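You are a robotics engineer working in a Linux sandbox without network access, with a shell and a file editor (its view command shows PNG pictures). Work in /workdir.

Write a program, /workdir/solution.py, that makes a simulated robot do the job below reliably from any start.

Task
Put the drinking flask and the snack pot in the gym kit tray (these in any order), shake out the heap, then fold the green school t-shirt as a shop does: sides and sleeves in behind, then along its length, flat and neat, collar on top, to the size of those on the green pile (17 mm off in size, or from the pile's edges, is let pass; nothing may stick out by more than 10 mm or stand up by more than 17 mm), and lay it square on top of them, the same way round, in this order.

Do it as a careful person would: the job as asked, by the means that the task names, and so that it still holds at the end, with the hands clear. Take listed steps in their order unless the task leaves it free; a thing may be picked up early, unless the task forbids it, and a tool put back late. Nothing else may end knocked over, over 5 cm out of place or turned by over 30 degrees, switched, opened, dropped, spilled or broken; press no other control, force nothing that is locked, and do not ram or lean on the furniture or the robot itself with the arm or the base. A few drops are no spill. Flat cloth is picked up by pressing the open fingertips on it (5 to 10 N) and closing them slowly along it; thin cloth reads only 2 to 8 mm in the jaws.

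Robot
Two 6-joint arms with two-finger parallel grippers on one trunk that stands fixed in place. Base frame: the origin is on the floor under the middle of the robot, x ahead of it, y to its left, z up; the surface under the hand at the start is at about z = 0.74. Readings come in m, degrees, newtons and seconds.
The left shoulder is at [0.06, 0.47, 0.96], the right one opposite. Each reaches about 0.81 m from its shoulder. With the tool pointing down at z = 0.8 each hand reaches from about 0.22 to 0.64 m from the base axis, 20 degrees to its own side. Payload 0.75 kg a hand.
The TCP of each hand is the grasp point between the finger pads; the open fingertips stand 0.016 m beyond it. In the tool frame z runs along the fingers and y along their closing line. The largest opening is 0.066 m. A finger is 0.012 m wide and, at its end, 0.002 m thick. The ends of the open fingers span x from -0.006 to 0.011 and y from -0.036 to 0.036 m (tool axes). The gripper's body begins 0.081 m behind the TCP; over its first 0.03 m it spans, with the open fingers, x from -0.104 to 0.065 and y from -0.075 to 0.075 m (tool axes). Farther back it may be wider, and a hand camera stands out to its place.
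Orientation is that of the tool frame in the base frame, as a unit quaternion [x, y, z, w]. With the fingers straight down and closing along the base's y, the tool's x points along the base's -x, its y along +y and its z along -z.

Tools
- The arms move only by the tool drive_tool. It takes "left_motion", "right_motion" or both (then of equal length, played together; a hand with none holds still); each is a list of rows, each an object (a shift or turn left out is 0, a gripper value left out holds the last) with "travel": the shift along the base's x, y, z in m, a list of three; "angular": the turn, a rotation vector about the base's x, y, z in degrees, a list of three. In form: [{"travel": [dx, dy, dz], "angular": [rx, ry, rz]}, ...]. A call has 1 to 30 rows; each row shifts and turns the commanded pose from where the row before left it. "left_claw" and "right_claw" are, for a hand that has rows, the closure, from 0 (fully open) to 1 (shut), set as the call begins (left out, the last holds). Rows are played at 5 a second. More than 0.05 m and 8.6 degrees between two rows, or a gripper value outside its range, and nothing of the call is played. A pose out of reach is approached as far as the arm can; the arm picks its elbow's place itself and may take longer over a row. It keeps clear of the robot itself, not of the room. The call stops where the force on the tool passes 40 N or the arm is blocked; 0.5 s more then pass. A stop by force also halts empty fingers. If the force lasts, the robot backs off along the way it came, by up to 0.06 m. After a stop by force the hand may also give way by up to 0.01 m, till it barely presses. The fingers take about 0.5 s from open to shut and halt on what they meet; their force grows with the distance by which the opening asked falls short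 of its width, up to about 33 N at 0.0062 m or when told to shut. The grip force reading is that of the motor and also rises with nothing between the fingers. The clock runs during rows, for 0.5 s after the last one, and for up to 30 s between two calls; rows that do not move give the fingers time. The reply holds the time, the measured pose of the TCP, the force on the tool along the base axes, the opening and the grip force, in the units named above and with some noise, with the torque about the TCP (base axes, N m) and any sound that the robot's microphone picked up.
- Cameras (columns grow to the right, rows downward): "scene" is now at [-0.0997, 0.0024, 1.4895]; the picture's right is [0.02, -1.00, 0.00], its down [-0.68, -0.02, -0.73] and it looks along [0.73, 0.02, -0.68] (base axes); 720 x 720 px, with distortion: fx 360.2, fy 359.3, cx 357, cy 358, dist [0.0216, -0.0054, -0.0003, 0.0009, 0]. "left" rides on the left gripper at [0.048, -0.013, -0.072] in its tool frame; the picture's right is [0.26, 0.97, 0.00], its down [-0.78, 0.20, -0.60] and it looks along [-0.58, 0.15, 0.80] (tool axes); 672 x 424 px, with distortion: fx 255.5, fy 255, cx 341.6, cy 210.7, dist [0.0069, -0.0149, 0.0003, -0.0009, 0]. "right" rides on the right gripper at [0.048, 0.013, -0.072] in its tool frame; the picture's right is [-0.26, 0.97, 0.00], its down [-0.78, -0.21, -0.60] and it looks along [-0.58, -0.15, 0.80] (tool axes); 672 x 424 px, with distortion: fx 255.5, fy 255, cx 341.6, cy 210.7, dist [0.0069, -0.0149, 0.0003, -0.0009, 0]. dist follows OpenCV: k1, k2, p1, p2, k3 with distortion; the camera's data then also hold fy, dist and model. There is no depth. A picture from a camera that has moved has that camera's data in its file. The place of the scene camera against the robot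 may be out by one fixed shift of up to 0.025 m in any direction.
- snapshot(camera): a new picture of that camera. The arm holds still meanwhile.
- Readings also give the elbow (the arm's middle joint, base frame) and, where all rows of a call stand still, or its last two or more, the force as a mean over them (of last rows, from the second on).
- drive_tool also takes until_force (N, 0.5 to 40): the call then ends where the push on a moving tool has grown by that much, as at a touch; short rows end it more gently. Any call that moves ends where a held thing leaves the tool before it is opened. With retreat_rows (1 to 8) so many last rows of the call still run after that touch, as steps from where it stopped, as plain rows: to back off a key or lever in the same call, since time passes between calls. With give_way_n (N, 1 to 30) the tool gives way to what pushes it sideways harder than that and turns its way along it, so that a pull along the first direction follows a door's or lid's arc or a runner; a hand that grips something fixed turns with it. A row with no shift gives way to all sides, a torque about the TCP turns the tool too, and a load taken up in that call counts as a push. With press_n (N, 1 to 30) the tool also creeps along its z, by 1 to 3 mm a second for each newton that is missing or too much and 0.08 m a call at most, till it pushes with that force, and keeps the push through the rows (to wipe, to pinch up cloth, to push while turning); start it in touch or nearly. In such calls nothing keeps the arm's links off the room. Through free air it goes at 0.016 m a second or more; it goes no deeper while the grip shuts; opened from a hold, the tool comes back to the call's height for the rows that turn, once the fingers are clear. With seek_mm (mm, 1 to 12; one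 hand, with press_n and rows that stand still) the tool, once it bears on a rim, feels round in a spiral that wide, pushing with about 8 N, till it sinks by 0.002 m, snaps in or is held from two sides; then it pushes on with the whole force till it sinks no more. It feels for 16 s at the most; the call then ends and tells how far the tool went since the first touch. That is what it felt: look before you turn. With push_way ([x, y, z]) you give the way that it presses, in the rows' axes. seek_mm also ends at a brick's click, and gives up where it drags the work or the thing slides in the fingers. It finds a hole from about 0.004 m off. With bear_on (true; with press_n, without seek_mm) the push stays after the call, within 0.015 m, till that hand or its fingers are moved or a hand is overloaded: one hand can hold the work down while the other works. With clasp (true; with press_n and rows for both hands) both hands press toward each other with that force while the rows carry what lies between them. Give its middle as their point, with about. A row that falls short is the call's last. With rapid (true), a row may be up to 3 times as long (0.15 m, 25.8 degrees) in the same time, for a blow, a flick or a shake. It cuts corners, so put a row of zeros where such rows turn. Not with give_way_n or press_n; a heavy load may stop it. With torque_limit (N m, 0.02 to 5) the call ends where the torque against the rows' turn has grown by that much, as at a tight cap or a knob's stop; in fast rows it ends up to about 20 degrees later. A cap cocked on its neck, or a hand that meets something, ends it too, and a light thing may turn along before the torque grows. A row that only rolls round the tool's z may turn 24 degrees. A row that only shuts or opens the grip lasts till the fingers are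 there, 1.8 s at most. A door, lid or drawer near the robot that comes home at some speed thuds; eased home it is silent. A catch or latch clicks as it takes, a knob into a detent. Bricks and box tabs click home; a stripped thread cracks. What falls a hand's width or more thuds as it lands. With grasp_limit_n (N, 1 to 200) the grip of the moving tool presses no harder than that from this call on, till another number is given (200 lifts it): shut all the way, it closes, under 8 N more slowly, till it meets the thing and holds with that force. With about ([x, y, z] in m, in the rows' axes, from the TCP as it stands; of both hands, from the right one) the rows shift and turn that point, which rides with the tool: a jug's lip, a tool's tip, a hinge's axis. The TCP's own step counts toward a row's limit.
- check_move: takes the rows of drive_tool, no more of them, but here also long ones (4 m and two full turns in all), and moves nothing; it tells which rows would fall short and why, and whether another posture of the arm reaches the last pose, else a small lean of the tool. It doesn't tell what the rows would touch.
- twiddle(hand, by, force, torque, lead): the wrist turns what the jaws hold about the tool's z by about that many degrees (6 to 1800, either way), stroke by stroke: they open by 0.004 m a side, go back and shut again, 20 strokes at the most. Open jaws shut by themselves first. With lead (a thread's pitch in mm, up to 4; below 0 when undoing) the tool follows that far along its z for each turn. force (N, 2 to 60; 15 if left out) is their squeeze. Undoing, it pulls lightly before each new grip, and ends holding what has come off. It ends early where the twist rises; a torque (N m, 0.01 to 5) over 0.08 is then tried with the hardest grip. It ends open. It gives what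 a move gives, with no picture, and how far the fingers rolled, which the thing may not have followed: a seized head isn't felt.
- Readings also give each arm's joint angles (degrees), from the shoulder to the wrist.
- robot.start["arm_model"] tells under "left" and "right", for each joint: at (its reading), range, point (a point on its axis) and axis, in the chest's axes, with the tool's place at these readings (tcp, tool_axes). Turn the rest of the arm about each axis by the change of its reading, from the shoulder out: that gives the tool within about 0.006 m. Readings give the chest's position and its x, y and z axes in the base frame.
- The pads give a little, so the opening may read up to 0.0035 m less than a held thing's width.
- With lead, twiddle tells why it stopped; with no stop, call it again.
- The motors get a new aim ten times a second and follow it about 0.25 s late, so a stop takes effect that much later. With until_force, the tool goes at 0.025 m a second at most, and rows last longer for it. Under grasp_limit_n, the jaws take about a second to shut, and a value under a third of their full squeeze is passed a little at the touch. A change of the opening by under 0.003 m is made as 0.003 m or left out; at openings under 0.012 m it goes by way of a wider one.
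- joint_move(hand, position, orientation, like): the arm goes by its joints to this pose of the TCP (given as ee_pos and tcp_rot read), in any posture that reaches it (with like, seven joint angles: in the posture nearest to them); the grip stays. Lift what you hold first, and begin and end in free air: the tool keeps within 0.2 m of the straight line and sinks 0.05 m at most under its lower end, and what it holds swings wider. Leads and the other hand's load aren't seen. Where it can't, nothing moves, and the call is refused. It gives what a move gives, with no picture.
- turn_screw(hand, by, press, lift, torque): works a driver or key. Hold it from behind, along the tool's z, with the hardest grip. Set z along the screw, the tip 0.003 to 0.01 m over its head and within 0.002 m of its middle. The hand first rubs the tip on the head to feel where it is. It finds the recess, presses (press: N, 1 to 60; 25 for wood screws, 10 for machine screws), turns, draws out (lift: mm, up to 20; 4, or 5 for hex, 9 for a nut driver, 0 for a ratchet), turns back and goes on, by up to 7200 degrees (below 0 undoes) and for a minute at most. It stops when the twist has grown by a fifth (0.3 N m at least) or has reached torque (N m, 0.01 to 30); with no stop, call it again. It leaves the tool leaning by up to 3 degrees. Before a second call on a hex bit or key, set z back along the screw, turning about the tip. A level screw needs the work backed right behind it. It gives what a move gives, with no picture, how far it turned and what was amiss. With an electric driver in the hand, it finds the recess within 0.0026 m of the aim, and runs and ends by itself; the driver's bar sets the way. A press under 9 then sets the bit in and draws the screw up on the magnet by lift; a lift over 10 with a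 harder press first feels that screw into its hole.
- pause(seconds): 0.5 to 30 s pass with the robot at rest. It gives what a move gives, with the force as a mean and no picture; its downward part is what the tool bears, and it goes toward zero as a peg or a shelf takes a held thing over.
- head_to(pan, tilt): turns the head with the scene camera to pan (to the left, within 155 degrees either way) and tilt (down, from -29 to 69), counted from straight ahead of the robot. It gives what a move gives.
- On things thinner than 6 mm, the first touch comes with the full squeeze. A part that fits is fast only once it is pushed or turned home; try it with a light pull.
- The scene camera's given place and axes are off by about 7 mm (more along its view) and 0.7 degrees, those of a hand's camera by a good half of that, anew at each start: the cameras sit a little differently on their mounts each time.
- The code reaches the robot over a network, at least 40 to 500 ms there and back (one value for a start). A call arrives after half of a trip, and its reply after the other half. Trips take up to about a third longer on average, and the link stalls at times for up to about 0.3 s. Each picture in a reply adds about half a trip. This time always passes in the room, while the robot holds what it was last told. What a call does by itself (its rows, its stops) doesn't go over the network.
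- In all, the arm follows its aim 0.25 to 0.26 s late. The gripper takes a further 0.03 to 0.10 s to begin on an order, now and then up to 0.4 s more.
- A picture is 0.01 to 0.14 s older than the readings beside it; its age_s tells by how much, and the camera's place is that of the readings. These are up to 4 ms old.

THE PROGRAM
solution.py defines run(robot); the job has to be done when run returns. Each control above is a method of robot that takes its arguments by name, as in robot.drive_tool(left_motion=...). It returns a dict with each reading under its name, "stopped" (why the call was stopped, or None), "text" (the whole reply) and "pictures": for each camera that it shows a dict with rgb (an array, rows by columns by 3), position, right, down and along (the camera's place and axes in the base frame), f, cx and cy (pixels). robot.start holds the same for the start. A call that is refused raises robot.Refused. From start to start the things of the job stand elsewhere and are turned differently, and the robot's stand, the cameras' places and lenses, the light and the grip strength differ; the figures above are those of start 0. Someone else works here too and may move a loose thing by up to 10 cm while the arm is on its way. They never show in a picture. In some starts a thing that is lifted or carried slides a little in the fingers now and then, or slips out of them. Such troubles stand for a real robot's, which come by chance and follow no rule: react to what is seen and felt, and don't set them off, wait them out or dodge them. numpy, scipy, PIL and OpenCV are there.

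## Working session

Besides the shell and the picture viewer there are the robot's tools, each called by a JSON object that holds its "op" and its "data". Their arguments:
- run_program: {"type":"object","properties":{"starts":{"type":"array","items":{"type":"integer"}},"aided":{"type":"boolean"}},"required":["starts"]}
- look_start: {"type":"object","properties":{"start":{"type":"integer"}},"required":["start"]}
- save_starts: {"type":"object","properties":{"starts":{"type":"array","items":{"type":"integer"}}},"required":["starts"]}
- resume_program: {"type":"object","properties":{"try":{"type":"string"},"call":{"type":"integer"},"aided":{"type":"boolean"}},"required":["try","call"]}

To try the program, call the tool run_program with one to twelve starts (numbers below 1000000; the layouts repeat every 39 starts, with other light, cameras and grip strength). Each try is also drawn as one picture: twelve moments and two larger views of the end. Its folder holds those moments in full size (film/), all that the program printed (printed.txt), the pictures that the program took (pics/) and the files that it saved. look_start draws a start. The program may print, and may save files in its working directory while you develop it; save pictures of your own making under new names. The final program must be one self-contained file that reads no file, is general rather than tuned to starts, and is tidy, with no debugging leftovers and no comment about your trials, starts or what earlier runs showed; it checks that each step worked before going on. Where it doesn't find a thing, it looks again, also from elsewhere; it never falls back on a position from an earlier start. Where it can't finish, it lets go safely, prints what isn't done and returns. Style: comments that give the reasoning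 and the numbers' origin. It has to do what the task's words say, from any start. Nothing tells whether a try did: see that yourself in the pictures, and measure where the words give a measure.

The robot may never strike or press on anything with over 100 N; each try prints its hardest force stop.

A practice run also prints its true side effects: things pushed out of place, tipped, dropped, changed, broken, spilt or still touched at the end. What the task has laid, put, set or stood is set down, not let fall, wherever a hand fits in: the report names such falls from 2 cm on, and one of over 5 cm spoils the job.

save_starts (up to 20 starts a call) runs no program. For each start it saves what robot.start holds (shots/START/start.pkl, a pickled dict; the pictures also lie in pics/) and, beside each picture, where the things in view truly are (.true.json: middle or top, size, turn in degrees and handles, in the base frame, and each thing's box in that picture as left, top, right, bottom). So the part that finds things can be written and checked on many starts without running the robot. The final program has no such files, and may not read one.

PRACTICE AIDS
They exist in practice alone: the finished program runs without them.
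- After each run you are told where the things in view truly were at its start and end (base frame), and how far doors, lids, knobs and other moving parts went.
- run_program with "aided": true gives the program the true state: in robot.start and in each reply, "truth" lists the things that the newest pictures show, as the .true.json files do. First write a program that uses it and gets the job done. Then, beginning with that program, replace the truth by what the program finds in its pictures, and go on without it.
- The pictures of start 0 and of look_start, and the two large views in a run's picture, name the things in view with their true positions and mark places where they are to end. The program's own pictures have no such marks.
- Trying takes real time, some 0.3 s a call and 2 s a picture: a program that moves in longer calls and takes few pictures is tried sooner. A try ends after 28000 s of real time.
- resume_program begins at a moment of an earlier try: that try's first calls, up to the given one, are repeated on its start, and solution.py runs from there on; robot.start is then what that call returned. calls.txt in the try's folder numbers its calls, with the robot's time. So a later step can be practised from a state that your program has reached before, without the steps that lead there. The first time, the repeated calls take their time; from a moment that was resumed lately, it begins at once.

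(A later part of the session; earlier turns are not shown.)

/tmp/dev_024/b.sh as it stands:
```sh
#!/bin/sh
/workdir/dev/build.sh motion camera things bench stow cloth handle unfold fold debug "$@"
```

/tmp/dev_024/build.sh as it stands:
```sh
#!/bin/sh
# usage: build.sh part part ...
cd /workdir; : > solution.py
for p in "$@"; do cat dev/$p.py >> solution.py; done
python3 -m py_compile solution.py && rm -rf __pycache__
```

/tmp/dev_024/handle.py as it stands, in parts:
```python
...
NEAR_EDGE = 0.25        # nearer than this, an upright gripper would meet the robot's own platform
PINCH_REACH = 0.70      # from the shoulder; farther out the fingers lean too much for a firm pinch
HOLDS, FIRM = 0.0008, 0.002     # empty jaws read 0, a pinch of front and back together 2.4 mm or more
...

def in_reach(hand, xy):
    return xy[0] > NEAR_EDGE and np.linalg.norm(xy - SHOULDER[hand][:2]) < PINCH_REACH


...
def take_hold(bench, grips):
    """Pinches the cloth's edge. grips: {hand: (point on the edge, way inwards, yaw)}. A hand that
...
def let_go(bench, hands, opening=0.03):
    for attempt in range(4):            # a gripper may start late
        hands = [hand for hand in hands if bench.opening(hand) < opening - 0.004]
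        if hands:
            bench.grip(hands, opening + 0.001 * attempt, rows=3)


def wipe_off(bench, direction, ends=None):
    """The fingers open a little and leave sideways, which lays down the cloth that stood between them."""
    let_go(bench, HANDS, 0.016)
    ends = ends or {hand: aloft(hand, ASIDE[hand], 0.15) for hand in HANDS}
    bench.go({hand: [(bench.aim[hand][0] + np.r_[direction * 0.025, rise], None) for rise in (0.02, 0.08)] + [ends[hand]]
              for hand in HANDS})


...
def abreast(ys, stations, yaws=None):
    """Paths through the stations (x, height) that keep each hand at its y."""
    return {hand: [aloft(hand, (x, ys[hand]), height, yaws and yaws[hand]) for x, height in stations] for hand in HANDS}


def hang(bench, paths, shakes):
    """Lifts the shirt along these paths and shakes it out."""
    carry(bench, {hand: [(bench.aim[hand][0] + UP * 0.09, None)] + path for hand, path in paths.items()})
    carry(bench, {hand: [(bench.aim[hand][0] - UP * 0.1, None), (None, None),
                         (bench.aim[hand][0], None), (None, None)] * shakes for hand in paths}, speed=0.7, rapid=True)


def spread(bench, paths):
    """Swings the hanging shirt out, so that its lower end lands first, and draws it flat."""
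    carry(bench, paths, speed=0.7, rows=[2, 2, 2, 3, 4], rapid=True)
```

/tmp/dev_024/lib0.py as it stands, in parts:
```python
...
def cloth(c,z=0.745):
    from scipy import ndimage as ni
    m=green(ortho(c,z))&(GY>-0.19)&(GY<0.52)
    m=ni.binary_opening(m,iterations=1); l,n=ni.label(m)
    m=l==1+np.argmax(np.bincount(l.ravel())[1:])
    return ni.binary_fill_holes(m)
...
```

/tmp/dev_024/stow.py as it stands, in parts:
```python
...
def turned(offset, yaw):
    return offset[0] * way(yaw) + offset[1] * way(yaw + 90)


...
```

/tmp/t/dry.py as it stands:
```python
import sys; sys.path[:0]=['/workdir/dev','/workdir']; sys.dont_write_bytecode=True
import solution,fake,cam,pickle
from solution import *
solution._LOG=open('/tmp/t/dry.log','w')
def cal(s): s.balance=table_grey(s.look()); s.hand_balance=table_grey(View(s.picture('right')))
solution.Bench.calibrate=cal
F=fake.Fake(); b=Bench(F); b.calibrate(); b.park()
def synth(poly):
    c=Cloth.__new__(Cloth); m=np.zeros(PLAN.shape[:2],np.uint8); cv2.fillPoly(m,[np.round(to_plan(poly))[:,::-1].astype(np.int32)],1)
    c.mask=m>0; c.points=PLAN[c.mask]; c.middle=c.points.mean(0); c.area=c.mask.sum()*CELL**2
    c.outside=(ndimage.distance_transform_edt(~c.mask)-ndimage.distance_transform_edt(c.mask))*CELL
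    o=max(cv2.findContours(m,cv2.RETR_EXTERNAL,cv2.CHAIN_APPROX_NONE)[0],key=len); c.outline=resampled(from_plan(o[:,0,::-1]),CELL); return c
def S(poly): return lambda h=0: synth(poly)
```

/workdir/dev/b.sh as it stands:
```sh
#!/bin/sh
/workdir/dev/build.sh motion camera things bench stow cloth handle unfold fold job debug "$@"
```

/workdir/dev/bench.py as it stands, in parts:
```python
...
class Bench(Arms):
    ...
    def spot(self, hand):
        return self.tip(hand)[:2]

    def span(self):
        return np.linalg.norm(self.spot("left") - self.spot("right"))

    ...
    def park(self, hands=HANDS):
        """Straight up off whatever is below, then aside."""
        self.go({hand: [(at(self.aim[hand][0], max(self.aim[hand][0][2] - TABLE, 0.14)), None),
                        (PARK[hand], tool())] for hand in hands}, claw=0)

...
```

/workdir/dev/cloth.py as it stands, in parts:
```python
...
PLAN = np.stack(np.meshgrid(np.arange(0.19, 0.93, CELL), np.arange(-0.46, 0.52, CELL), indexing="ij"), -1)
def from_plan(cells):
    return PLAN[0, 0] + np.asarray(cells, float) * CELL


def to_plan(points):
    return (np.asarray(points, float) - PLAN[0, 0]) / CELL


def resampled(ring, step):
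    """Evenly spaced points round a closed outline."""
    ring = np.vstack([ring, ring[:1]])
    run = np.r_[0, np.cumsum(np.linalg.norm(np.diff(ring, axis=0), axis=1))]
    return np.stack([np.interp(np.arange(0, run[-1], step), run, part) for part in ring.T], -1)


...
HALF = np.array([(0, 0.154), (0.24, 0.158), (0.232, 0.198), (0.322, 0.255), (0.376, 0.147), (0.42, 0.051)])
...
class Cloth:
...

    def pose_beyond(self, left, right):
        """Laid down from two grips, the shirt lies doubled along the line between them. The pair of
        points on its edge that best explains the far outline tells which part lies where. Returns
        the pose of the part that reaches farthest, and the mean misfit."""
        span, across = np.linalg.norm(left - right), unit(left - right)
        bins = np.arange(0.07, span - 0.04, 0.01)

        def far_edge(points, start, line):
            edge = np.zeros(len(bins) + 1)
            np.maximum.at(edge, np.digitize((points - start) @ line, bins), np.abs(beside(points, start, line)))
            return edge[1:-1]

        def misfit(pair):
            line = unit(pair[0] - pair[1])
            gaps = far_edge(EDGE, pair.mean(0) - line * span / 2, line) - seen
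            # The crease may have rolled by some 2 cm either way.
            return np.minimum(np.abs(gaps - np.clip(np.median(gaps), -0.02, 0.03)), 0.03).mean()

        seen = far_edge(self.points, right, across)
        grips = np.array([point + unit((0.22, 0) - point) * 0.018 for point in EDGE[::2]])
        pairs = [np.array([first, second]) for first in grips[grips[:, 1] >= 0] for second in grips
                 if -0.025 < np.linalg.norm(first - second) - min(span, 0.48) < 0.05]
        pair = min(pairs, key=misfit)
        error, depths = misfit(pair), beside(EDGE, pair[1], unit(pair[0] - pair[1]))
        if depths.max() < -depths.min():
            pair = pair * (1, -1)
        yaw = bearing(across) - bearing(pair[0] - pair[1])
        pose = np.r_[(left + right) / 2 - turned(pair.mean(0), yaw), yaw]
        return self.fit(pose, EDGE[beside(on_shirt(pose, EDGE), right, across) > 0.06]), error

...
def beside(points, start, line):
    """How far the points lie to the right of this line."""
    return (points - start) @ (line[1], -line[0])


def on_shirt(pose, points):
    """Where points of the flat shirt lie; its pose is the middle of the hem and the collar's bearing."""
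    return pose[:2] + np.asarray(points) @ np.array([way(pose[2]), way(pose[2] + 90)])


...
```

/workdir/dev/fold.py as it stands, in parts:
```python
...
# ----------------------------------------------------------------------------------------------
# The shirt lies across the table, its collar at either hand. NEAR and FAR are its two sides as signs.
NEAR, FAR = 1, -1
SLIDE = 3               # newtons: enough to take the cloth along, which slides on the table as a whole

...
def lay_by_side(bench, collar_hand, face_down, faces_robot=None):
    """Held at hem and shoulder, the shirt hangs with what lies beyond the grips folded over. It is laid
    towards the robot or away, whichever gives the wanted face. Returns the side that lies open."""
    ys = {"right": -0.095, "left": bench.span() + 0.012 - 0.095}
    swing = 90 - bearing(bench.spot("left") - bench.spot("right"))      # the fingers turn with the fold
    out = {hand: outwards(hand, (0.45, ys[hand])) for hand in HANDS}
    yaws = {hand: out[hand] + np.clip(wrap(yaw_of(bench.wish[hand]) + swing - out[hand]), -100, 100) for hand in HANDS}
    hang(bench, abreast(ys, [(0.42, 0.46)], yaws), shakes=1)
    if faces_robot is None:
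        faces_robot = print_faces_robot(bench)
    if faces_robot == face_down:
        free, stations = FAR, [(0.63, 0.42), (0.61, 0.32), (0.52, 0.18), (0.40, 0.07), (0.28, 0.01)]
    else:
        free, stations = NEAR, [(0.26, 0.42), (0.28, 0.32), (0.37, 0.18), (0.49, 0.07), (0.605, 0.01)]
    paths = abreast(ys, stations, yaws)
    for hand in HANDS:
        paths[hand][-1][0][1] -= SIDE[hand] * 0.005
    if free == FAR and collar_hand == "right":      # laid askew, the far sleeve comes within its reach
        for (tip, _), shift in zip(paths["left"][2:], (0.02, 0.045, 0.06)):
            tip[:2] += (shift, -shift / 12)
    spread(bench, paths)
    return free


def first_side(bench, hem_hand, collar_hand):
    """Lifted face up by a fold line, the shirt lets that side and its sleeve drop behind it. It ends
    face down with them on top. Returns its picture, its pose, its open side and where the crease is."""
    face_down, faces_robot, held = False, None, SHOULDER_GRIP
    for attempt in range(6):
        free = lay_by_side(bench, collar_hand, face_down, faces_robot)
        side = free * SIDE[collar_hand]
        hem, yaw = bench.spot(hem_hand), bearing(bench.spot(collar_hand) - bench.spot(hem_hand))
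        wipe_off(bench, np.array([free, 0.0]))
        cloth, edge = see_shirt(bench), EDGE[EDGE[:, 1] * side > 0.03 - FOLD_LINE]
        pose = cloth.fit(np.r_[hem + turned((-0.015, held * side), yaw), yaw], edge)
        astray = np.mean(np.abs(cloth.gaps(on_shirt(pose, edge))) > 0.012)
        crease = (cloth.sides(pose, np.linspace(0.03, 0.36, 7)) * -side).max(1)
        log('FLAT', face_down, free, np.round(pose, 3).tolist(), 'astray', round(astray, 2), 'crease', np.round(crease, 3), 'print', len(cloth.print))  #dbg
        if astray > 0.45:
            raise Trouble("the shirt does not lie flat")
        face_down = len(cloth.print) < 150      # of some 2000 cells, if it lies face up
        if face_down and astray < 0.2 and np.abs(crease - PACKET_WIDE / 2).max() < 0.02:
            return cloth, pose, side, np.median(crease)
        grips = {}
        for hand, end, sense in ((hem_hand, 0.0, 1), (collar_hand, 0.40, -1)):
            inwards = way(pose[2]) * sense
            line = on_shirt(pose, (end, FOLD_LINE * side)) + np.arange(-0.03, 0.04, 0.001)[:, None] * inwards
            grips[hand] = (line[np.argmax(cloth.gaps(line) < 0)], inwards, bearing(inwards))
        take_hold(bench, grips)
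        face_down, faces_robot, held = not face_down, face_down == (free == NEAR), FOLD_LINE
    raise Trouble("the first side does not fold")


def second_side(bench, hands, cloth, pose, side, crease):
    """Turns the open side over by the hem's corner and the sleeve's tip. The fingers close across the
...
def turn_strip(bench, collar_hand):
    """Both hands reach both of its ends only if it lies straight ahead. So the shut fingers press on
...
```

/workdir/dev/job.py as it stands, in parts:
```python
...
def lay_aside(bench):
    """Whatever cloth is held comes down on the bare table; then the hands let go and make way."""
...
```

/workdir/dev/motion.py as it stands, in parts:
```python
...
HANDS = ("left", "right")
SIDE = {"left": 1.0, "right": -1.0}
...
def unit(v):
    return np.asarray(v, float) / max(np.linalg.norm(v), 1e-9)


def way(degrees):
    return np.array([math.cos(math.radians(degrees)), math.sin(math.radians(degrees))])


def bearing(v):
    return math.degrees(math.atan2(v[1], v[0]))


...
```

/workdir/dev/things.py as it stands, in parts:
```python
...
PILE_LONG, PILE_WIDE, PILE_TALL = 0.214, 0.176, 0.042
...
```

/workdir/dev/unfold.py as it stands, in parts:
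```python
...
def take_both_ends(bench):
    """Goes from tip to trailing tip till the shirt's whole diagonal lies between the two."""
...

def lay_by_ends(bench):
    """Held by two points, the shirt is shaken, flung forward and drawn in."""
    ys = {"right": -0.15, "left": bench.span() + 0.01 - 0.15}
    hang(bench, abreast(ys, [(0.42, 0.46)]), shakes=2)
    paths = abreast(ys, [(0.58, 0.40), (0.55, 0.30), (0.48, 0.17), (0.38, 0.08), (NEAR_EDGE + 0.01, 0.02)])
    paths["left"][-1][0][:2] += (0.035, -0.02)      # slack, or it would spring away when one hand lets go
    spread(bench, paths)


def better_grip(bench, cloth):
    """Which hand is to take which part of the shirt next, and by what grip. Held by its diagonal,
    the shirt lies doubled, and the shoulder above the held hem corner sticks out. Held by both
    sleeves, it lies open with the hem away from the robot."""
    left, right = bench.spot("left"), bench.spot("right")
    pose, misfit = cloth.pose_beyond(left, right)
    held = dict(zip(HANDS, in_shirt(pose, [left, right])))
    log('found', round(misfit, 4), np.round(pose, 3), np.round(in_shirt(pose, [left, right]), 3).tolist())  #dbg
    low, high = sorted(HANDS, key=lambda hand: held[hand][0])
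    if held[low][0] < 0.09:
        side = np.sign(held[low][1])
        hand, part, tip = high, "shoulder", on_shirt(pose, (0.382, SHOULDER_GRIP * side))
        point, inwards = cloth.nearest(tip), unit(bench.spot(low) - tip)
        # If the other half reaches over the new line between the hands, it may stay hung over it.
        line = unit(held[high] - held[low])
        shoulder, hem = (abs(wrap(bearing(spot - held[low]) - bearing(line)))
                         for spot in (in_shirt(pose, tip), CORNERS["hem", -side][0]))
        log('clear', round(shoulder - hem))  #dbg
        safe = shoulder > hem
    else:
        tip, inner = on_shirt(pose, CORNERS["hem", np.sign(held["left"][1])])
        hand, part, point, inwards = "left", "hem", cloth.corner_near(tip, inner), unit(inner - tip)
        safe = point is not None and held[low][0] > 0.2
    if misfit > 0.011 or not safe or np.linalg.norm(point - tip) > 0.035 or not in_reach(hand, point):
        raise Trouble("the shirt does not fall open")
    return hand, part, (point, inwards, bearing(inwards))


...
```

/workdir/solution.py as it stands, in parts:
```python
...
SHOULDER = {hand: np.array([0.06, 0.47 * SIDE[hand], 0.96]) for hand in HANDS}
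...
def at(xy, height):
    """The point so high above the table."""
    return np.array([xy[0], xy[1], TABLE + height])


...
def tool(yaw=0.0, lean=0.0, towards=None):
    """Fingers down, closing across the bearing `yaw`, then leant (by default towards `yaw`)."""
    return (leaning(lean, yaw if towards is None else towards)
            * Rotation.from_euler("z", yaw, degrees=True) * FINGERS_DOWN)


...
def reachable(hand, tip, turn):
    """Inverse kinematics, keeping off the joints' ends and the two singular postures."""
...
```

```bash
cd /workdir/dev; python3 - <<'E'
s=open('fold.py').read()
a="        face_down = len(cloth.print) < 150      # of some 2000 cells, if it lies face up\n"
b="        # The print fills 1400 cells. Later on, a side that is folded in front may hide it.\n        face_down = len(cloth.print) < 60 and (face_down or attempt == 0)\n"
assert a in s; open('fold.py','w').write(s.replace(a,b))
E
./b.sh m1; cd /tmp/t; cat > d3.py <<'E'
exec(open('/tmp/t/dry.py').read())
import traceback
def tr(name,f):
    try: r=f(); print('ok',name); return r
    except Exception as e: print('FAIL',name); traceback.print_exc()
FULL=np.vstack([HALF,(0.40,0),HALF[::-1]*(1,-1)])
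def setsee(*polys):
    L=list(polys)
    def f(bench,height=0):
        c=synth(L.pop(0) if len(L)>1 else L[0]); c.print=np.zeros((0,2)); return c
    solution.see_shirt=f
def rect(pose,L,W): return on_shirt(np.array(pose,float),[(0,-W/2),(L,-W/2),(L,W/2),(0,W/2)])
b.pile=np.array([0.38,-0.31,2.0])
heap=np.array([0.45,0.14])+np.array([way(a)*(0.1+0.03*(a%90==0)) for a in range(0,360,15)])
strip=np.array([(0.31,0.39),(0.40,0.2),(0.40,-0.05),(0.36,-0.09),(0.30,0.1)])
for pair in ([(0.31,0.24),(0.012,-0.142)],[(0.012,0.142),(0.31,-0.24)],[(0.31,0.24),(0.31,-0.24)]):
    b.park(); setsee(heap,strip); tr('ends',lambda:take_both_ends(b)); tr('lay',lambda:lay_by_ends(b))
    L,R=b.spot('left'),b.spot('right'); pair=np.array(pair); yaw=bearing(L-R)-bearing(pair[0]-pair[1]); pose=np.r_[(L+R)/2-turned(pair.mean(0),yaw),yaw]
    P=on_shirt(pose,resampled(FULL,0.004)); u=unit(L-R); d=beside(P,R,u); n=np.array([u[1],-u[0]])
    P=P+np.outer(np.abs(d)-d,n); m=np.zeros(PLAN.shape[:2],np.uint8)
    for sel in (d>=0,d<0):
        k=np.flatnonzero(sel&~np.roll(sel,1))[0]; Q=np.roll(P,-k,0)[np.roll(sel,-k)]; cv2.fillPoly(m,[np.round(to_plan(Q))[:,::-1].astype(np.int32)],1)
    o=max(cv2.findContours(m,cv2.RETR_EXTERNAL,cv2.CHAIN_APPROX_NONE)[0],key=len); c=synth(from_plan(o[:,0,::-1]))
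    ch=tr('better',lambda:better_grip(b,c)); print(ch)
    if ch: let_go(b,[ch[0]]); tr('take',lambda:take_hold(b,{ch[0]:ch[2]})); tr('side',lambda:lay_by_side(b,ch[0],False,False)); tr('aside',lambda:lay_aside(b))
for hands in (('right','left'),('left','right')):
  for free in (NEAR,FAR):
    for x0 in (0.30,0.5):
        b.park(); take_hold(b,{'right':(np.array([x0,-0.09]),way(90),90),'left':(np.array([x0,0.31]),way(-90),-90)})
        tr('side',lambda:lay_by_side(b,hands[1],True,free==FAR))
    side=free*SIDE[hands[1]]; hem=b.spot(hands[0]); yaw=bearing(b.spot(hands[1])-hem); pose=np.r_[hem+turned((-0.015,0.1*side),yaw),yaw]
    tr('wipe',lambda:wipe_off(b,np.array([free,0.])))
    Q=FULL.copy(); Q[:,1]=np.maximum(Q[:,1]*side,-0.093)*side; c=synth(on_shirt(pose,Q))
    tr('second %s %s %s'%(hands,free,np.round(pose,3)),lambda:second_side(b,hands,c,pose,side,0.093))
    setsee(rect(pose,0.42,0.186)); tr('turn',lambda:turn_strip(b,hands[1]))
E
python3 d3.py 2>&1 | grep -v '^ok side\|^ok wipe' | tail -60; grep -a 'clear\|found' /tmp/t/dry.log;  grep -a -A4 'SIDE2' /tmp/t/dry.log | grep -a press | cut -c1-200
```

```text
Traceback (most recent call last):
  File "/tmp/t/d3.py", line 4, in tr
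    try: r=f(); print('ok',name); return r
           ~^^
  File "/tmp/t/d3.py", line 24, in <lambda>
    ch=tr('better',lambda:better_grip(b,c)); print(ch)
                          ~~~~~~~~~~~^^^^^
  File "/workdir/solution.py", line 1001, in better_grip
    raise Trouble("the shirt does not fall open")
solution.Trouble: the shirt does not fall open
ok ends
ok lay
ok better
('left', 'shoulder', (array([0.564     , 0.04621111]), array([-0.84046889, -0.5418598 ]), -147.1896662328323))
ok take
ok aside
ok ends
ok lay
FAIL better
None
ok ends
ok lay
ok better
('left', 'hem', (array([0.598     , 0.20706393]), array([-0.75919801, -0.65085972]), -139.3935475151099))
ok take
ok aside
ok second ('right', 'left') 1 [ 0.505 -0.105 90.   ]
ok turn
ok second ('right', 'left') -1 [ 0.38  -0.105 90.   ]
ok turn
ok second ('left', 'right') 1 [  0.505   0.295 -90.   ]
ok turn
ok second ('left', 'right') -1 [  0.441   0.274 -99.335]
ok turn
found 0.0009 [ 0.172 -0.052 33.566] [[0.301, 0.231], [0.02, -0.13]]
clear 11
found 0.001 [  0.192   0.222 -42.15 ] [[0.02, 0.132], [0.3, -0.23]]
clear 11
found 0.0004 [5.88000e-01 5.50000e-02 1.75606e+02] [[0.311, -0.229], [0.311, 0.229]]
[   1|217.8] press        R [ 0.361 -0.092  0.748] e=[0 0 6] l=0 F=[0 0 0] w=40.0 L [0.265 0.212 0.748] e=[0 0 6] l=0 F=[0 0 1] w=40.0 
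[   1|293.4] press        R [ 0.523 -0.093  0.748] e=[0 0 6] l=4 F=[0 0 0] w=40.0 L [0.618 0.213 0.748] e=[0 0 6] l=16 F=[0 0 1] w=40.0 
[   2|371.6] press        L [0.362 0.285 0.748] e=[0 0 6] l=0 F=[0 0 1] w=40.0 R [ 0.265 -0.022  0.748] e=[0 0 6] l=0 F=[0 0 0] w=40.0 
[   2|448.4] press        L [0.58  0.239 0.748] e=[0 0 6] l=0 F=[0 0 1] w=40.0 R [ 0.625 -0.079  0.748] e=[0 0 6] l=30 F=[0 0 0] w=40.0 
```

```bash
cd /workdir/dev; cat > /tmp/t/ed.py <<'E'
def sub(f,a,b,n=1):
    f='/workdir/dev/'+f; s=open(f).read(); assert s.count(a)>=1,(f,a); open(f,'w').write(s.replace(a,b) if n==0 else s.replace(a,b,n))
def between(f,a,b,new):
    f='/workdir/dev/'+f; s=open(f).read(); i=s.index(a); j=s.index(b,i) if b else len(s); open(f,'w').write(s[:i]+new+s[j:])
E
python3 - <<'E'
exec(open('/tmp/t/ed.py').read())
between('unfold.py','def lay_by_ends','def better_grip','''def lay_by_ends(bench):
    """Held by two points, the shirt is shaken, flung forward and drawn in. It is laid close to the pile,
    where both hands reach its far edge."""
    beside_pile = bench.pile[1] + PILE_WIDE / 2 + 0.04
    ys = {"right": beside_pile, "left": beside_pile + bench.span() + 0.01}
    hang(bench, abreast(ys, [(0.42, 0.46)]), shakes=2)
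    paths = abreast(ys, [(0.58, 0.40), (0.55, 0.30), (0.48, 0.17), (0.38, 0.08), (NEAR_EDGE + 0.01, 0.025)])
    paths["left"][-1][0][1] -= 0.025    # slack, or it would spring away when one hand lets go
    spread(bench, paths)


''')
sub('handle.py','PINCH_REACH = 0.70 ','PINCH_REACH = 0.73 ')
E
./b.sh m1; cd /tmp/t; sed -i 's/b.pile=np.array(\[0.38,-0.31,2.0\])/b.pile=np.array([0.38,-0.295,2.0])/' d3.py; python3 d3.py 2>&1 | grep -v '^ok side\|^ok wipe' | head -30;  grep -a -B1 -A5 'found' /tmp/t/dry.log | grep -a 'press\|spread' | cut -c1-200
```

```text
Traceback (most recent call last):
  File "/tmp/t/d3.py", line 4, in tr
    try: r=f(); print('ok',name); return r
           ~^^
  File "/tmp/t/d3.py", line 25, in <lambda>
    if ch: let_go(b,[ch[0]]); tr('take',lambda:take_hold(b,{ch[0]:ch[2]})); tr('side',lambda:lay_by_side(b,ch[0],False,False)); tr('aside',lambda:lay_aside(b))
                                               ~~~~~~~~~^^^^^^^^^^^^^^^^^
  File "/workdir/solution.py", line 857, in take_hold
    got = pinch(bench, {hand: (spots[hand], pinch_turn(hand, spots[hand], grips[hand][2])) for hand in grips},
                                            ~~~~~~~~~~^^^^^^^^^^^^^^^^^^^^^^^^^^^^^^^^^^^
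  File "/workdir/solution.py", line 833, in pinch_turn
    raise Trouble("the cloth is out of reach")
solution.Trouble: the cloth is out of reach
Traceback (most recent call last):
  File "/tmp/t/d3.py", line 4, in tr
    try: r=f(); print('ok',name); return r
           ~^^
  File "/tmp/t/d3.py", line 25, in <lambda>
    if ch: let_go(b,[ch[0]]); tr('take',lambda:take_hold(b,{ch[0]:ch[2]})); tr('side',lambda:lay_by_side(b,ch[0],False,False)); tr('aside',lambda:lay_aside(b))
                                                                                             ~~~~~~~~~~~^^^^^^^^^^^^^^^^^^^^^
  File "/workdir/solution.py", line 1045, in lay_by_side
    hang(bench, abreast(ys, [(0.42, 0.46)], yaws), shakes=1)
    ~~~~^^^^^^^^^^^^^^^^^^^^^^^^^^^^^^^^^^^^^^^^^^^^^^^^^^^^
  File "/workdir/solution.py", line 912, in hang
    carry(bench, {hand: [(bench.aim[hand][0] + UP * 0.09, None)] + path for hand, path in paths.items()})
    ~~~~~^^^^^^^^^^^^^^^^^^^^^^^^^^^^^^^^^^^^^^^^^^^^^^^^^^^^^^^^^^^^^^^^^^^^^^^^^^^^^^^^^^^^^^^^^^^^^^^^
  File "/workdir/solution.py", line 880, in carry
    raise Trouble("the shirt has slipped from the fingers")
solution.Trouble: the shirt has slipped from the fingers
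ok ends
[   0| 39.4] spread       L [0.26  0.285 0.771] e=[0 0 6] l=3 F=[0 0 1] w=3.0 R [ 0.26  -0.167  0.771] e=[0 0 6] l=3 F=[0 0 0] w=3.0 
[   0| 47.4] press        L [0.535 0.04  0.748] e=[0 0 6] l=24 F=[0 0 1] w=40.0 
[   0|102.0] spread       L [0.26  0.285 0.771] e=[0 0 6] l=3 F=[0 0 1] w=3.0 R [ 0.26  -0.167  0.771] e=[0 0 6] l=3 F=[0 0 0] w=3.0 
[   1|151.4] spread       L [0.26  0.285 0.771] e=[0 0 6] l=3 F=[0 0 1] w=3.0 R [ 0.26  -0.167  0.771] e=[0 0 6] l=3 F=[0 0 0] w=3.0 
[   1|159.6] press        L [0.558 0.201 0.748] e=[0 0 6] l=0 F=[0 0 1] w=40.0 
```

```bash
cd /tmp/t; python3 d3.py 2>&1 | grep "^('"; cat > r1.py <<'E'
exec(open('/tmp/t/dry.py').read())
import solution as S
# max reach at table level for leans
def maxr(h,lean):
    r=0.5
    while reachable('right',at(SHOULDER['right'][:2]+way(45)*(r+0.002),h),tool(45,lean)): r+=0.002
    return round(r,3)
for h in (-0.01,0.0,0.02,0.06,0.1): print(h,[(l,maxr(h,l)) for l in (0,10,20,25,30,35,40,45,50,55,60)])
print(F.start['arm_model']['right'])
E
python3 r1.py
```

```text
('left', 'shoulder', (array([0.548     , 0.04964257]), array([-0.80107861, -0.59855916]), -143.2332257007753))
('right', 'shoulder', (array([0.54770563, 0.06970563]), array([-0.80035912,  0.59952088]), 143.16440921794734))
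('left', 'hem', (array([0.5693381, 0.212    ]), array([-0.706834  , -0.70737946]), -134.97790099763358))
-0.01 [(0, 0.586), (10, 0.624), (20, 0.66), (25, 0.5), (30, 0.5), (35, 0.5), (40, 0.5), (45, 0.5), (50, 0.5), (55, 0.5), (60, 0.5)]
0.0 [(0, 0.586), (10, 0.624), (20, 0.66), (25, 0.5), (30, 0.5), (35, 0.5), (40, 0.5), (45, 0.5), (50, 0.5), (55, 0.5), (60, 0.5)]
0.02 [(0, 0.586), (10, 0.624), (20, 0.66), (25, 0.678), (30, 0.5), (35, 0.5), (40, 0.5), (45, 0.5), (50, 0.5), (55, 0.5), (60, 0.5)]
0.06 [(0, 0.584), (10, 0.622), (20, 0.66), (25, 0.678), (30, 0.5), (35, 0.5), (40, 0.5), (45, 0.5), (50, 0.5), (55, 0.5), (60, 0.5)]
0.1 [(0, 0.58), (10, 0.618), (20, 0.654), (25, 0.674), (30, 0.692), (35, 0.5), (40, 0.5), (45, 0.5), (50, 0.5), (55, 0.5), (60, 0.5)]
{'at': [10.49, 3.96, 0.0, 90.49, -0.09, 86.4, 10.39], 'range': [[-175.0, 175.0], [-104.0, 70.0], [0.0, 0.0], [2.0, 178.0], [-175.0, 175.0], [-105.0, 126.0], [-175.0, 175.0]], 'point': [[0.06, -0.47, -0.0481], [0.06, -0.47, 0.0], [0.06, -0.47, 0.0], [0.1388, -0.4554, 0.2952], [0.3349, -0.4191, 0.2796], [0.4329, -0.401, 0.2719], [0.4314, -0.4014, 0.1672]], 'axis': [[0.0, 0.0, 1.0], [-0.182, 0.9833, 0.0], [0.0, 0.0, 0.0], [-0.182, 0.9833, 0.0], [0.9803, 0.1815, -0.0776], [-0.1821, 0.9833, -0.0015], [-0.0143, -0.0042, -0.9999]], 'slides': [False, False, False, False, False, False, False], 'tcp': [0.4301, -0.4018, 0.0722], 'tool_axes': [[-0.9999, -0.001, 0.0135], [-0.0011, 1.0, -0.0042], [-0.0135, -0.0042, -0.9999]]}
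```

```bash
cd /tmp/t; cat > r1.py <<'E'
exec(open('/tmp/t/dry.py').read())
def maxr(h,lean):
    ok=[r for r in np.arange(0.5,0.83,0.002) if reachable('right',at(SHOULDER['right'][:2]+way(45)*r,h),tool(45,lean))]
    return (float(round(ok[0],3)),float(round(ok[-1],3))) if ok else None
for h in (-0.01,0.0,0.02,0.06,0.1): print(h,[(l,maxr(h,l)) for l in (25,30,35,40,45,50,55,60)])
E
python3 r1.py; grep -a -h "l=[34][0-9]" /workdir/runs/0{08,12,15,17,18}*/log.txt | grep -a -i "pinch\|grip" | cut -c1-170 | head -40
```

```text
-0.01 [(25, (0.514, 0.676)), (30, (0.57, 0.69)), (35, (0.622, 0.702)), (40, (0.668, 0.712)), (45, (0.706, 0.72)), (50, None), (55, None), (60, None)]
0.0 [(25, (0.504, 0.678)), (30, (0.562, 0.694)), (35, (0.616, 0.706)), (40, (0.664, 0.718)), (45, (0.704, 0.726)), (50, None), (55, None), (60, None)]
0.02 [(25, (0.5, 0.678)), (30, (0.546, 0.694)), (35, (0.604, 0.71)), (40, (0.654, 0.724)), (45, (0.698, 0.734)), (50, (0.734, 0.74)), (55, None), (60, None)]
0.06 [(25, (0.5, 0.678)), (30, (0.504, 0.694)), (35, (0.57, 0.71)), (40, (0.628, 0.726)), (45, (0.68, 0.74)), (50, (0.722, 0.752)), (55, (0.756, 0.762)), (60, None)]
0.1 [(25, (0.5, 0.674)), (30, (0.5, 0.692)), (35, (0.522, 0.708)), (40, (0.594, 0.724)), (45, (0.652, 0.738)), (50, (0.702, 0.752)), (55, (0.742, 0.764)), (60, (0.774, 0.774))]
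[ 643| 72.0] pinch        L [0.323 0.447 0.776] e=[ 1 -1  1] l=0 F=[2 0 4] w=41.8 R [0.47  0.09  0.777] e=[0 2 2] l=39 F=[2 3 4] w=41.8
[ 648| 73.4] pinch        L [0.323 0.449 0.74 ] e=[ 3 -1  5] l=0 F=[-6  0 34] w=40.3 R [0.47  0.092 0.746] e=[ 0  6 12] l=40 F=[-12 -18  18] w=42.2
[ 674| 74.5] pinch        L [0.325 0.449 0.74 ] e=[0 0 0] l=1 F=[-3  0 15] w=2.2 R [0.47  0.094 0.745] e=[0 0 0] l=40 F=[ 0 -1  1] w=29.8 stopped in row 1 (right hand): t
[1608|124.2] pinch        R [0.528 0.061 0.764] e=[-3 -2 -6] l=43 F=[-6 -9  5] w=42.0
[1615|125.2] pinch        R [0.531 0.064 0.75 ] e=[-4 -1 -4] l=44 F=[ -8 -13   6] w=42.0
[1633|127.2] pinch        R [0.534 0.067 0.749] e=[ 0  3 -5] l=45 F=[-6 -7 11] w=42.0
[1677|132.8] pinch        R [0.534 0.071 0.748] e=[-1  6 -6] l=45 F=[-7 -7 13] w=4.4
[ 393| 95.2] pinch        R [0.558 0.002 0.745] e=[-1  1 -5] l=30 F=[-11 -11   9] w=42.2
[ 399| 96.2] pinch        R [0.555 0.006 0.746] e=[-3  4 -5] l=31 F=[0 1 8] w=2.9
[  28| 95.0] pinch        L [0.318 0.334 0.776] e=[0 0 6] l=1 F=[ 1 -1  3] w=36.5 R [0.544 0.045 0.764] e=[-3 -5 -6] l=39 F=[-12 -11   4] w=36.2
[  34| 96.2] pinch        L [0.319 0.334 0.748] e=[-1 -1  5] l=1 F=[1 0 4] w=36.5 R [0.549 0.05  0.749] e=[-3 -5 -5] l=39 F=[-12 -12   5] w=36.2
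[  45| 98.3] pinch        L [0.319 0.333 0.741] e=[ 0 -1 -1] l=1 F=[-2  0 18] w=35.3 R [0.552 0.053 0.748] e=[ 1 -1 -6] l=41 F=[-11 -10  10] w=36.2
[  83|103.9] pinch        L [0.321 0.331 0.741] e=[ 1 -4 -1] l=2 F=[-3 -1 13] w=4.1 R [0.553 0.053 0.747] e=[ 2 -1 -6] l=41 F=[-6 -6  9] w=0.0
[ 109|107.4] pinch        R [0.54  0.045 0.77 ] e=[-2 -4  0] l=38 F=[-2 -2  4] w=40.1
[ 116|108.4] pinch        R [0.542 0.047 0.748] e=[-2 -5  0] l=38 F=[-10 -10   7] w=40.1
[ 127|110.0] pinch        R [0.545 0.051 0.747] e=[ 1 -1 -1] l=39 F=[-10 -10  10] w=39.8
[ 167|115.6] pinch        R [0.547 0.052 0.747] e=[ 2  0 -1] l=39 F=[-5 -6 10] w=2.2
```

```bash
cd /workdir/dev; python3 - <<'E'
exec(open('/tmp/t/ed.py').read())
between('unfold.py','def lay_by_ends','def better_grip','''def lay_by_ends(bench):
    """Held by two points, the shirt is shaken and laid away from the robot, so that what hung lowest
    lies where both hands reach it."""
    ys = {"right": -0.14, "left": bench.span() + 0.01 - 0.14}
    hang(bench, abreast(ys, [(0.42, 0.46)]), shakes=2)
    paths = abreast(ys, LAY[NEAR])
    paths["left"][-1][0][1] -= 0.025    # slack, or it would spring away when one hand lets go
    spread(bench, paths)


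''')
sub('handle.py','PINCH_REACH = 0.73 ','PINCH_REACH = 0.70 ')
sub('handle.py','''

def in_reach''','''# The hands' stations (x, height) that lay a hanging shirt with its lower end NEAR or FAR.
NEAR, FAR = 1, -1
LAY = {NEAR: [(0.26, 0.42), (0.28, 0.32), (0.37, 0.18), (0.49, 0.07), (0.605, 0.012)],
       FAR: [(0.63, 0.42), (0.61, 0.32), (0.52, 0.18), (0.40, 0.07), (0.28, 0.012)]}


def in_reach''')
sub('fold.py','''# The shirt lies across the table, its collar at either hand. NEAR and FAR are its two sides as signs.
NEAR, FAR = 1, -1
''','''# The shirt lies across the table, its collar at either hand.
''')
between('fold.py','    if faces_robot == face_down:','    for hand in HANDS:\n        paths[hand][-1]','''    free = FAR if faces_robot == face_down else NEAR
    paths = abreast(ys, LAY[free], yaws)
''')
sub('cloth.py','if depths.max() < -depths.min():','if depths.max() > -depths.min():')
sub('cloth.py','right, across) > 0.06]','right, across) < -0.06]')
sub('cloth.py','best explains the far outline tells which part lies where. Returns\n        the pose of the part that reaches farthest, and the mean misfit.','best explains the outline tells which part lies where. Returns\n        the pose of the part that reaches farthest towards the robot, and the mean misfit.')
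sub('cloth.py','far_edge','free_edge',0)
sub('cloth.py','pose_beyond','pose_from_grips',0); sub('unfold.py','pose_beyond','pose_from_grips',0)
sub('unfold.py','with the hem away from the robot','with the hem towards the robot')
E
./b.sh m1; cd /tmp/t; sed -i 's/np.outer(np.abs(d)-d,n)/np.outer(-np.abs(d)-d,n)/' d3.py; python3 d3.py 2>&1 | grep -v '^ok side\|^ok wipe' | head -40;  grep -a -B1 -A5 'found' /tmp/t/dry.log | grep -a 'press\|spread\|found\|clear' | cut -c1-200
```

```text
ok ends
ok lay
ok better
('left', 'shoulder', (array([0.31755931, 0.07555931]), array([ 0.80067655, -0.59909687]), -36.80524276032433))
ok take
ok aside
ok ends
ok lay
ok better
('right', 'shoulder', (array([0.318     , 0.09476955]), array([0.79959488, 0.60053978]), 36.908566462505725))
ok take
ok aside
ok ends
ok lay
ok better
('left', 'hem', (array([0.294     , 0.23901934]), array([ 0.70673971, -0.70747366]), -45.029735701361076))
ok take
ok aside
ok second ('right', 'left') 1 [ 0.505 -0.105 90.   ]
ok turn
ok second ('right', 'left') -1 [ 0.38  -0.105 90.   ]
ok turn
ok second ('left', 'right') 1 [  0.505   0.295 -90.   ]
ok turn
ok second ('left', 'right') -1 [  0.441   0.274 -99.335]
ok turn
[   0| 39.4] spread       L [0.605 0.312 0.758] e=[0 0 6] l=6 F=[0 0 1] w=3.0 R [ 0.605 -0.14   0.758] e=[0 0 6] l=15 F=[0 0 0] w=3.0 
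found 0.0007 [ 7.01000e-01 -5.20000e-02  1.42113e+02] [[0.299, -0.228], [0.021, 0.128]]
clear 11
[   0| 47.4] press        L [0.33  0.066 0.748] e=[0 0 6] l=0 F=[0 0 1] w=40.0 
[   0|101.4] spread       L [0.605 0.312 0.758] e=[0 0 6] l=6 F=[0 0 1] w=3.0 R [ 0.605 -0.14   0.758] e=[0 0 6] l=15 F=[0 0 0] w=3.0 
found 0.0013 [  0.701   0.223 217.886] [[0.021, -0.129], [0.299, 0.228]]
clear 11
[   1|109.2] press        R [0.331 0.104 0.748] e=[0 0 6] l=16 F=[0 0 0] w=40.0 
[   1|163.2] spread       L [0.605 0.312 0.758] e=[0 0 6] l=6 F=[0 0 1] w=3.0 R [ 0.605 -0.14   0.758] e=[0 0 6] l=15 F=[0 0 0] w=3.0 
found 0.0002 [ 0.293  0.086 -0.03 ] [[0.312, 0.226], [0.312, -0.226]]
[   1|170.8] press        L [0.305 0.228 0.748] e=[0 0 6] l=0 F=[0 0 1] w=40.0 
```

{"op": "run_program", "data": {"starts": [44,46], "aided": true}}

```text
start 44: the program ran to its end; ended at 222 s after 125 calls; force stops 0; side effects: none; picture: runs/027_start44/film.png
truly, at the start (base frame, m): drinking flask middle [0.65, -0.225, 0.797], turned -90.0 degrees; gym tray top [0.608, -0.352, 0.75], turned -90.0 degrees; snack pot middle [0.562, -0.225, 0.762], turned -90.0 degrees; green school t-shirt middle [0.457, 0.141, 0.772], its own corners (two of the hem, then the upper outer ends) [[0.536, 0.145, 0.741], [0.464, 0.137, 0.741], [0.408, 0.239, 0.741], [0.512, 0.064, 0.741]], the middle of its top edge [0.373, 0.163, 0.745], 21% lying open; folded green t-shirt middle [0.37, -0.305, 0.777], turned -89.0 degrees; folded green t-shirt middle [0.38, -0.301, 0.756], turned -91.0 degrees; pile board middle [0.47, -0.3, 0.743], turned -90.0 degrees
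truly, at the end (base frame, m): drinking flask middle [0.64, -0.326, 0.801], turned -90.0 degrees; gym tray top [0.607, -0.352, 0.75], turned -90.0 degrees; snack pot middle [0.589, -0.362, 0.766], turned -90.0 degrees; green school t-shirt middle [0.343, 0.188, 0.754], its own corners (two of the hem, then the upper outer ends) [[0.338, 0.401, 0.745], [0.376, 0.203, 0.773], [0.44, -0.011, 0.749], [0.39, 0.199, 0.741]], the middle of its top edge [0.419, 0.055, 0.742], 33% lying open; folded green t-shirt middle [0.37, -0.305, 0.777], turned -89.0 degrees; folded green t-shirt middle [0.38, -0.301, 0.756], turned -91.0 degrees; pile board middle [0.47, -0.3, 0.743], turned -90.0 degrees; gym kit tray middle [0.607, -0.352, 0.761], turned -90.0 degrees
Starting again: the heap does not come apart.
Starting again: the heap does not come apart.
ERR Trouble('the shirt would not fold')

start 46: the program ran to its end; ended at 276 s after 150 calls; force stops 0; side effects: none; picture: runs/027_start46/film.png
truly, at the start (base frame, m): drinking flask middle [0.66, -0.222, 0.797], turned -91.0 degrees; gym tray top [0.615, -0.348, 0.75], turned -91.0 degrees; snack pot middle [0.572, -0.22, 0.762], turned -91.0 degrees; green school t-shirt middle [0.46, 0.163, 0.774], its own corners (two of the hem, then the upper outer ends) [[0.467, 0.207, 0.741], [0.487, 0.157, 0.742], [0.469, 0.047, 0.741], [0.402, 0.203, 0.741]], the middle of its top edge [0.459, 0.133, 0.796], 18% lying open; folded green t-shirt middle [0.378, -0.295, 0.777], turned -90.0 degrees; folded green t-shirt middle [0.388, -0.293, 0.756], turned -93.0 degrees; pile board middle [0.478, -0.293, 0.743], turned -91.0 degrees; gym kit tray middle [0.615, -0.348, 0.761], turned -91.0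 degrees
truly, at the end (base frame, m): drinking flask middle [0.649, -0.32, 0.801], turned -92.0 degrees; gym tray top [0.614, -0.349, 0.75], turned -91.0 degrees; snack pot middle [0.595, -0.352, 0.766], turned -89.0 degrees; green school t-shirt middle [0.44, -0.002, 0.747], its own corners (two of the hem, then the upper outer ends) [[0.659, 0.053, 0.75], [0.664, -0.009, 0.753], [0.331, 0.036, 0.764], [0.335, -0.06, 0.757]], the middle of its top edge [0.246, -0.03, 0.742], 49% lying open; folded green t-shirt middle [0.377, -0.296, 0.777], turned -90.0 degrees; folded green t-shirt middle [0.387, -0.293, 0.756], turned -93.0 degrees; pile board middle [0.477, -0.293, 0.743], turned -91.0 degrees; gym kit tray middle [0.614, -0.349, 0.761], turned -91.0 degrees
Starting again: the heap does not come apart.
Starting again: the cloth is out of reach.
ERR Trouble('the cloth is out of reach')
```

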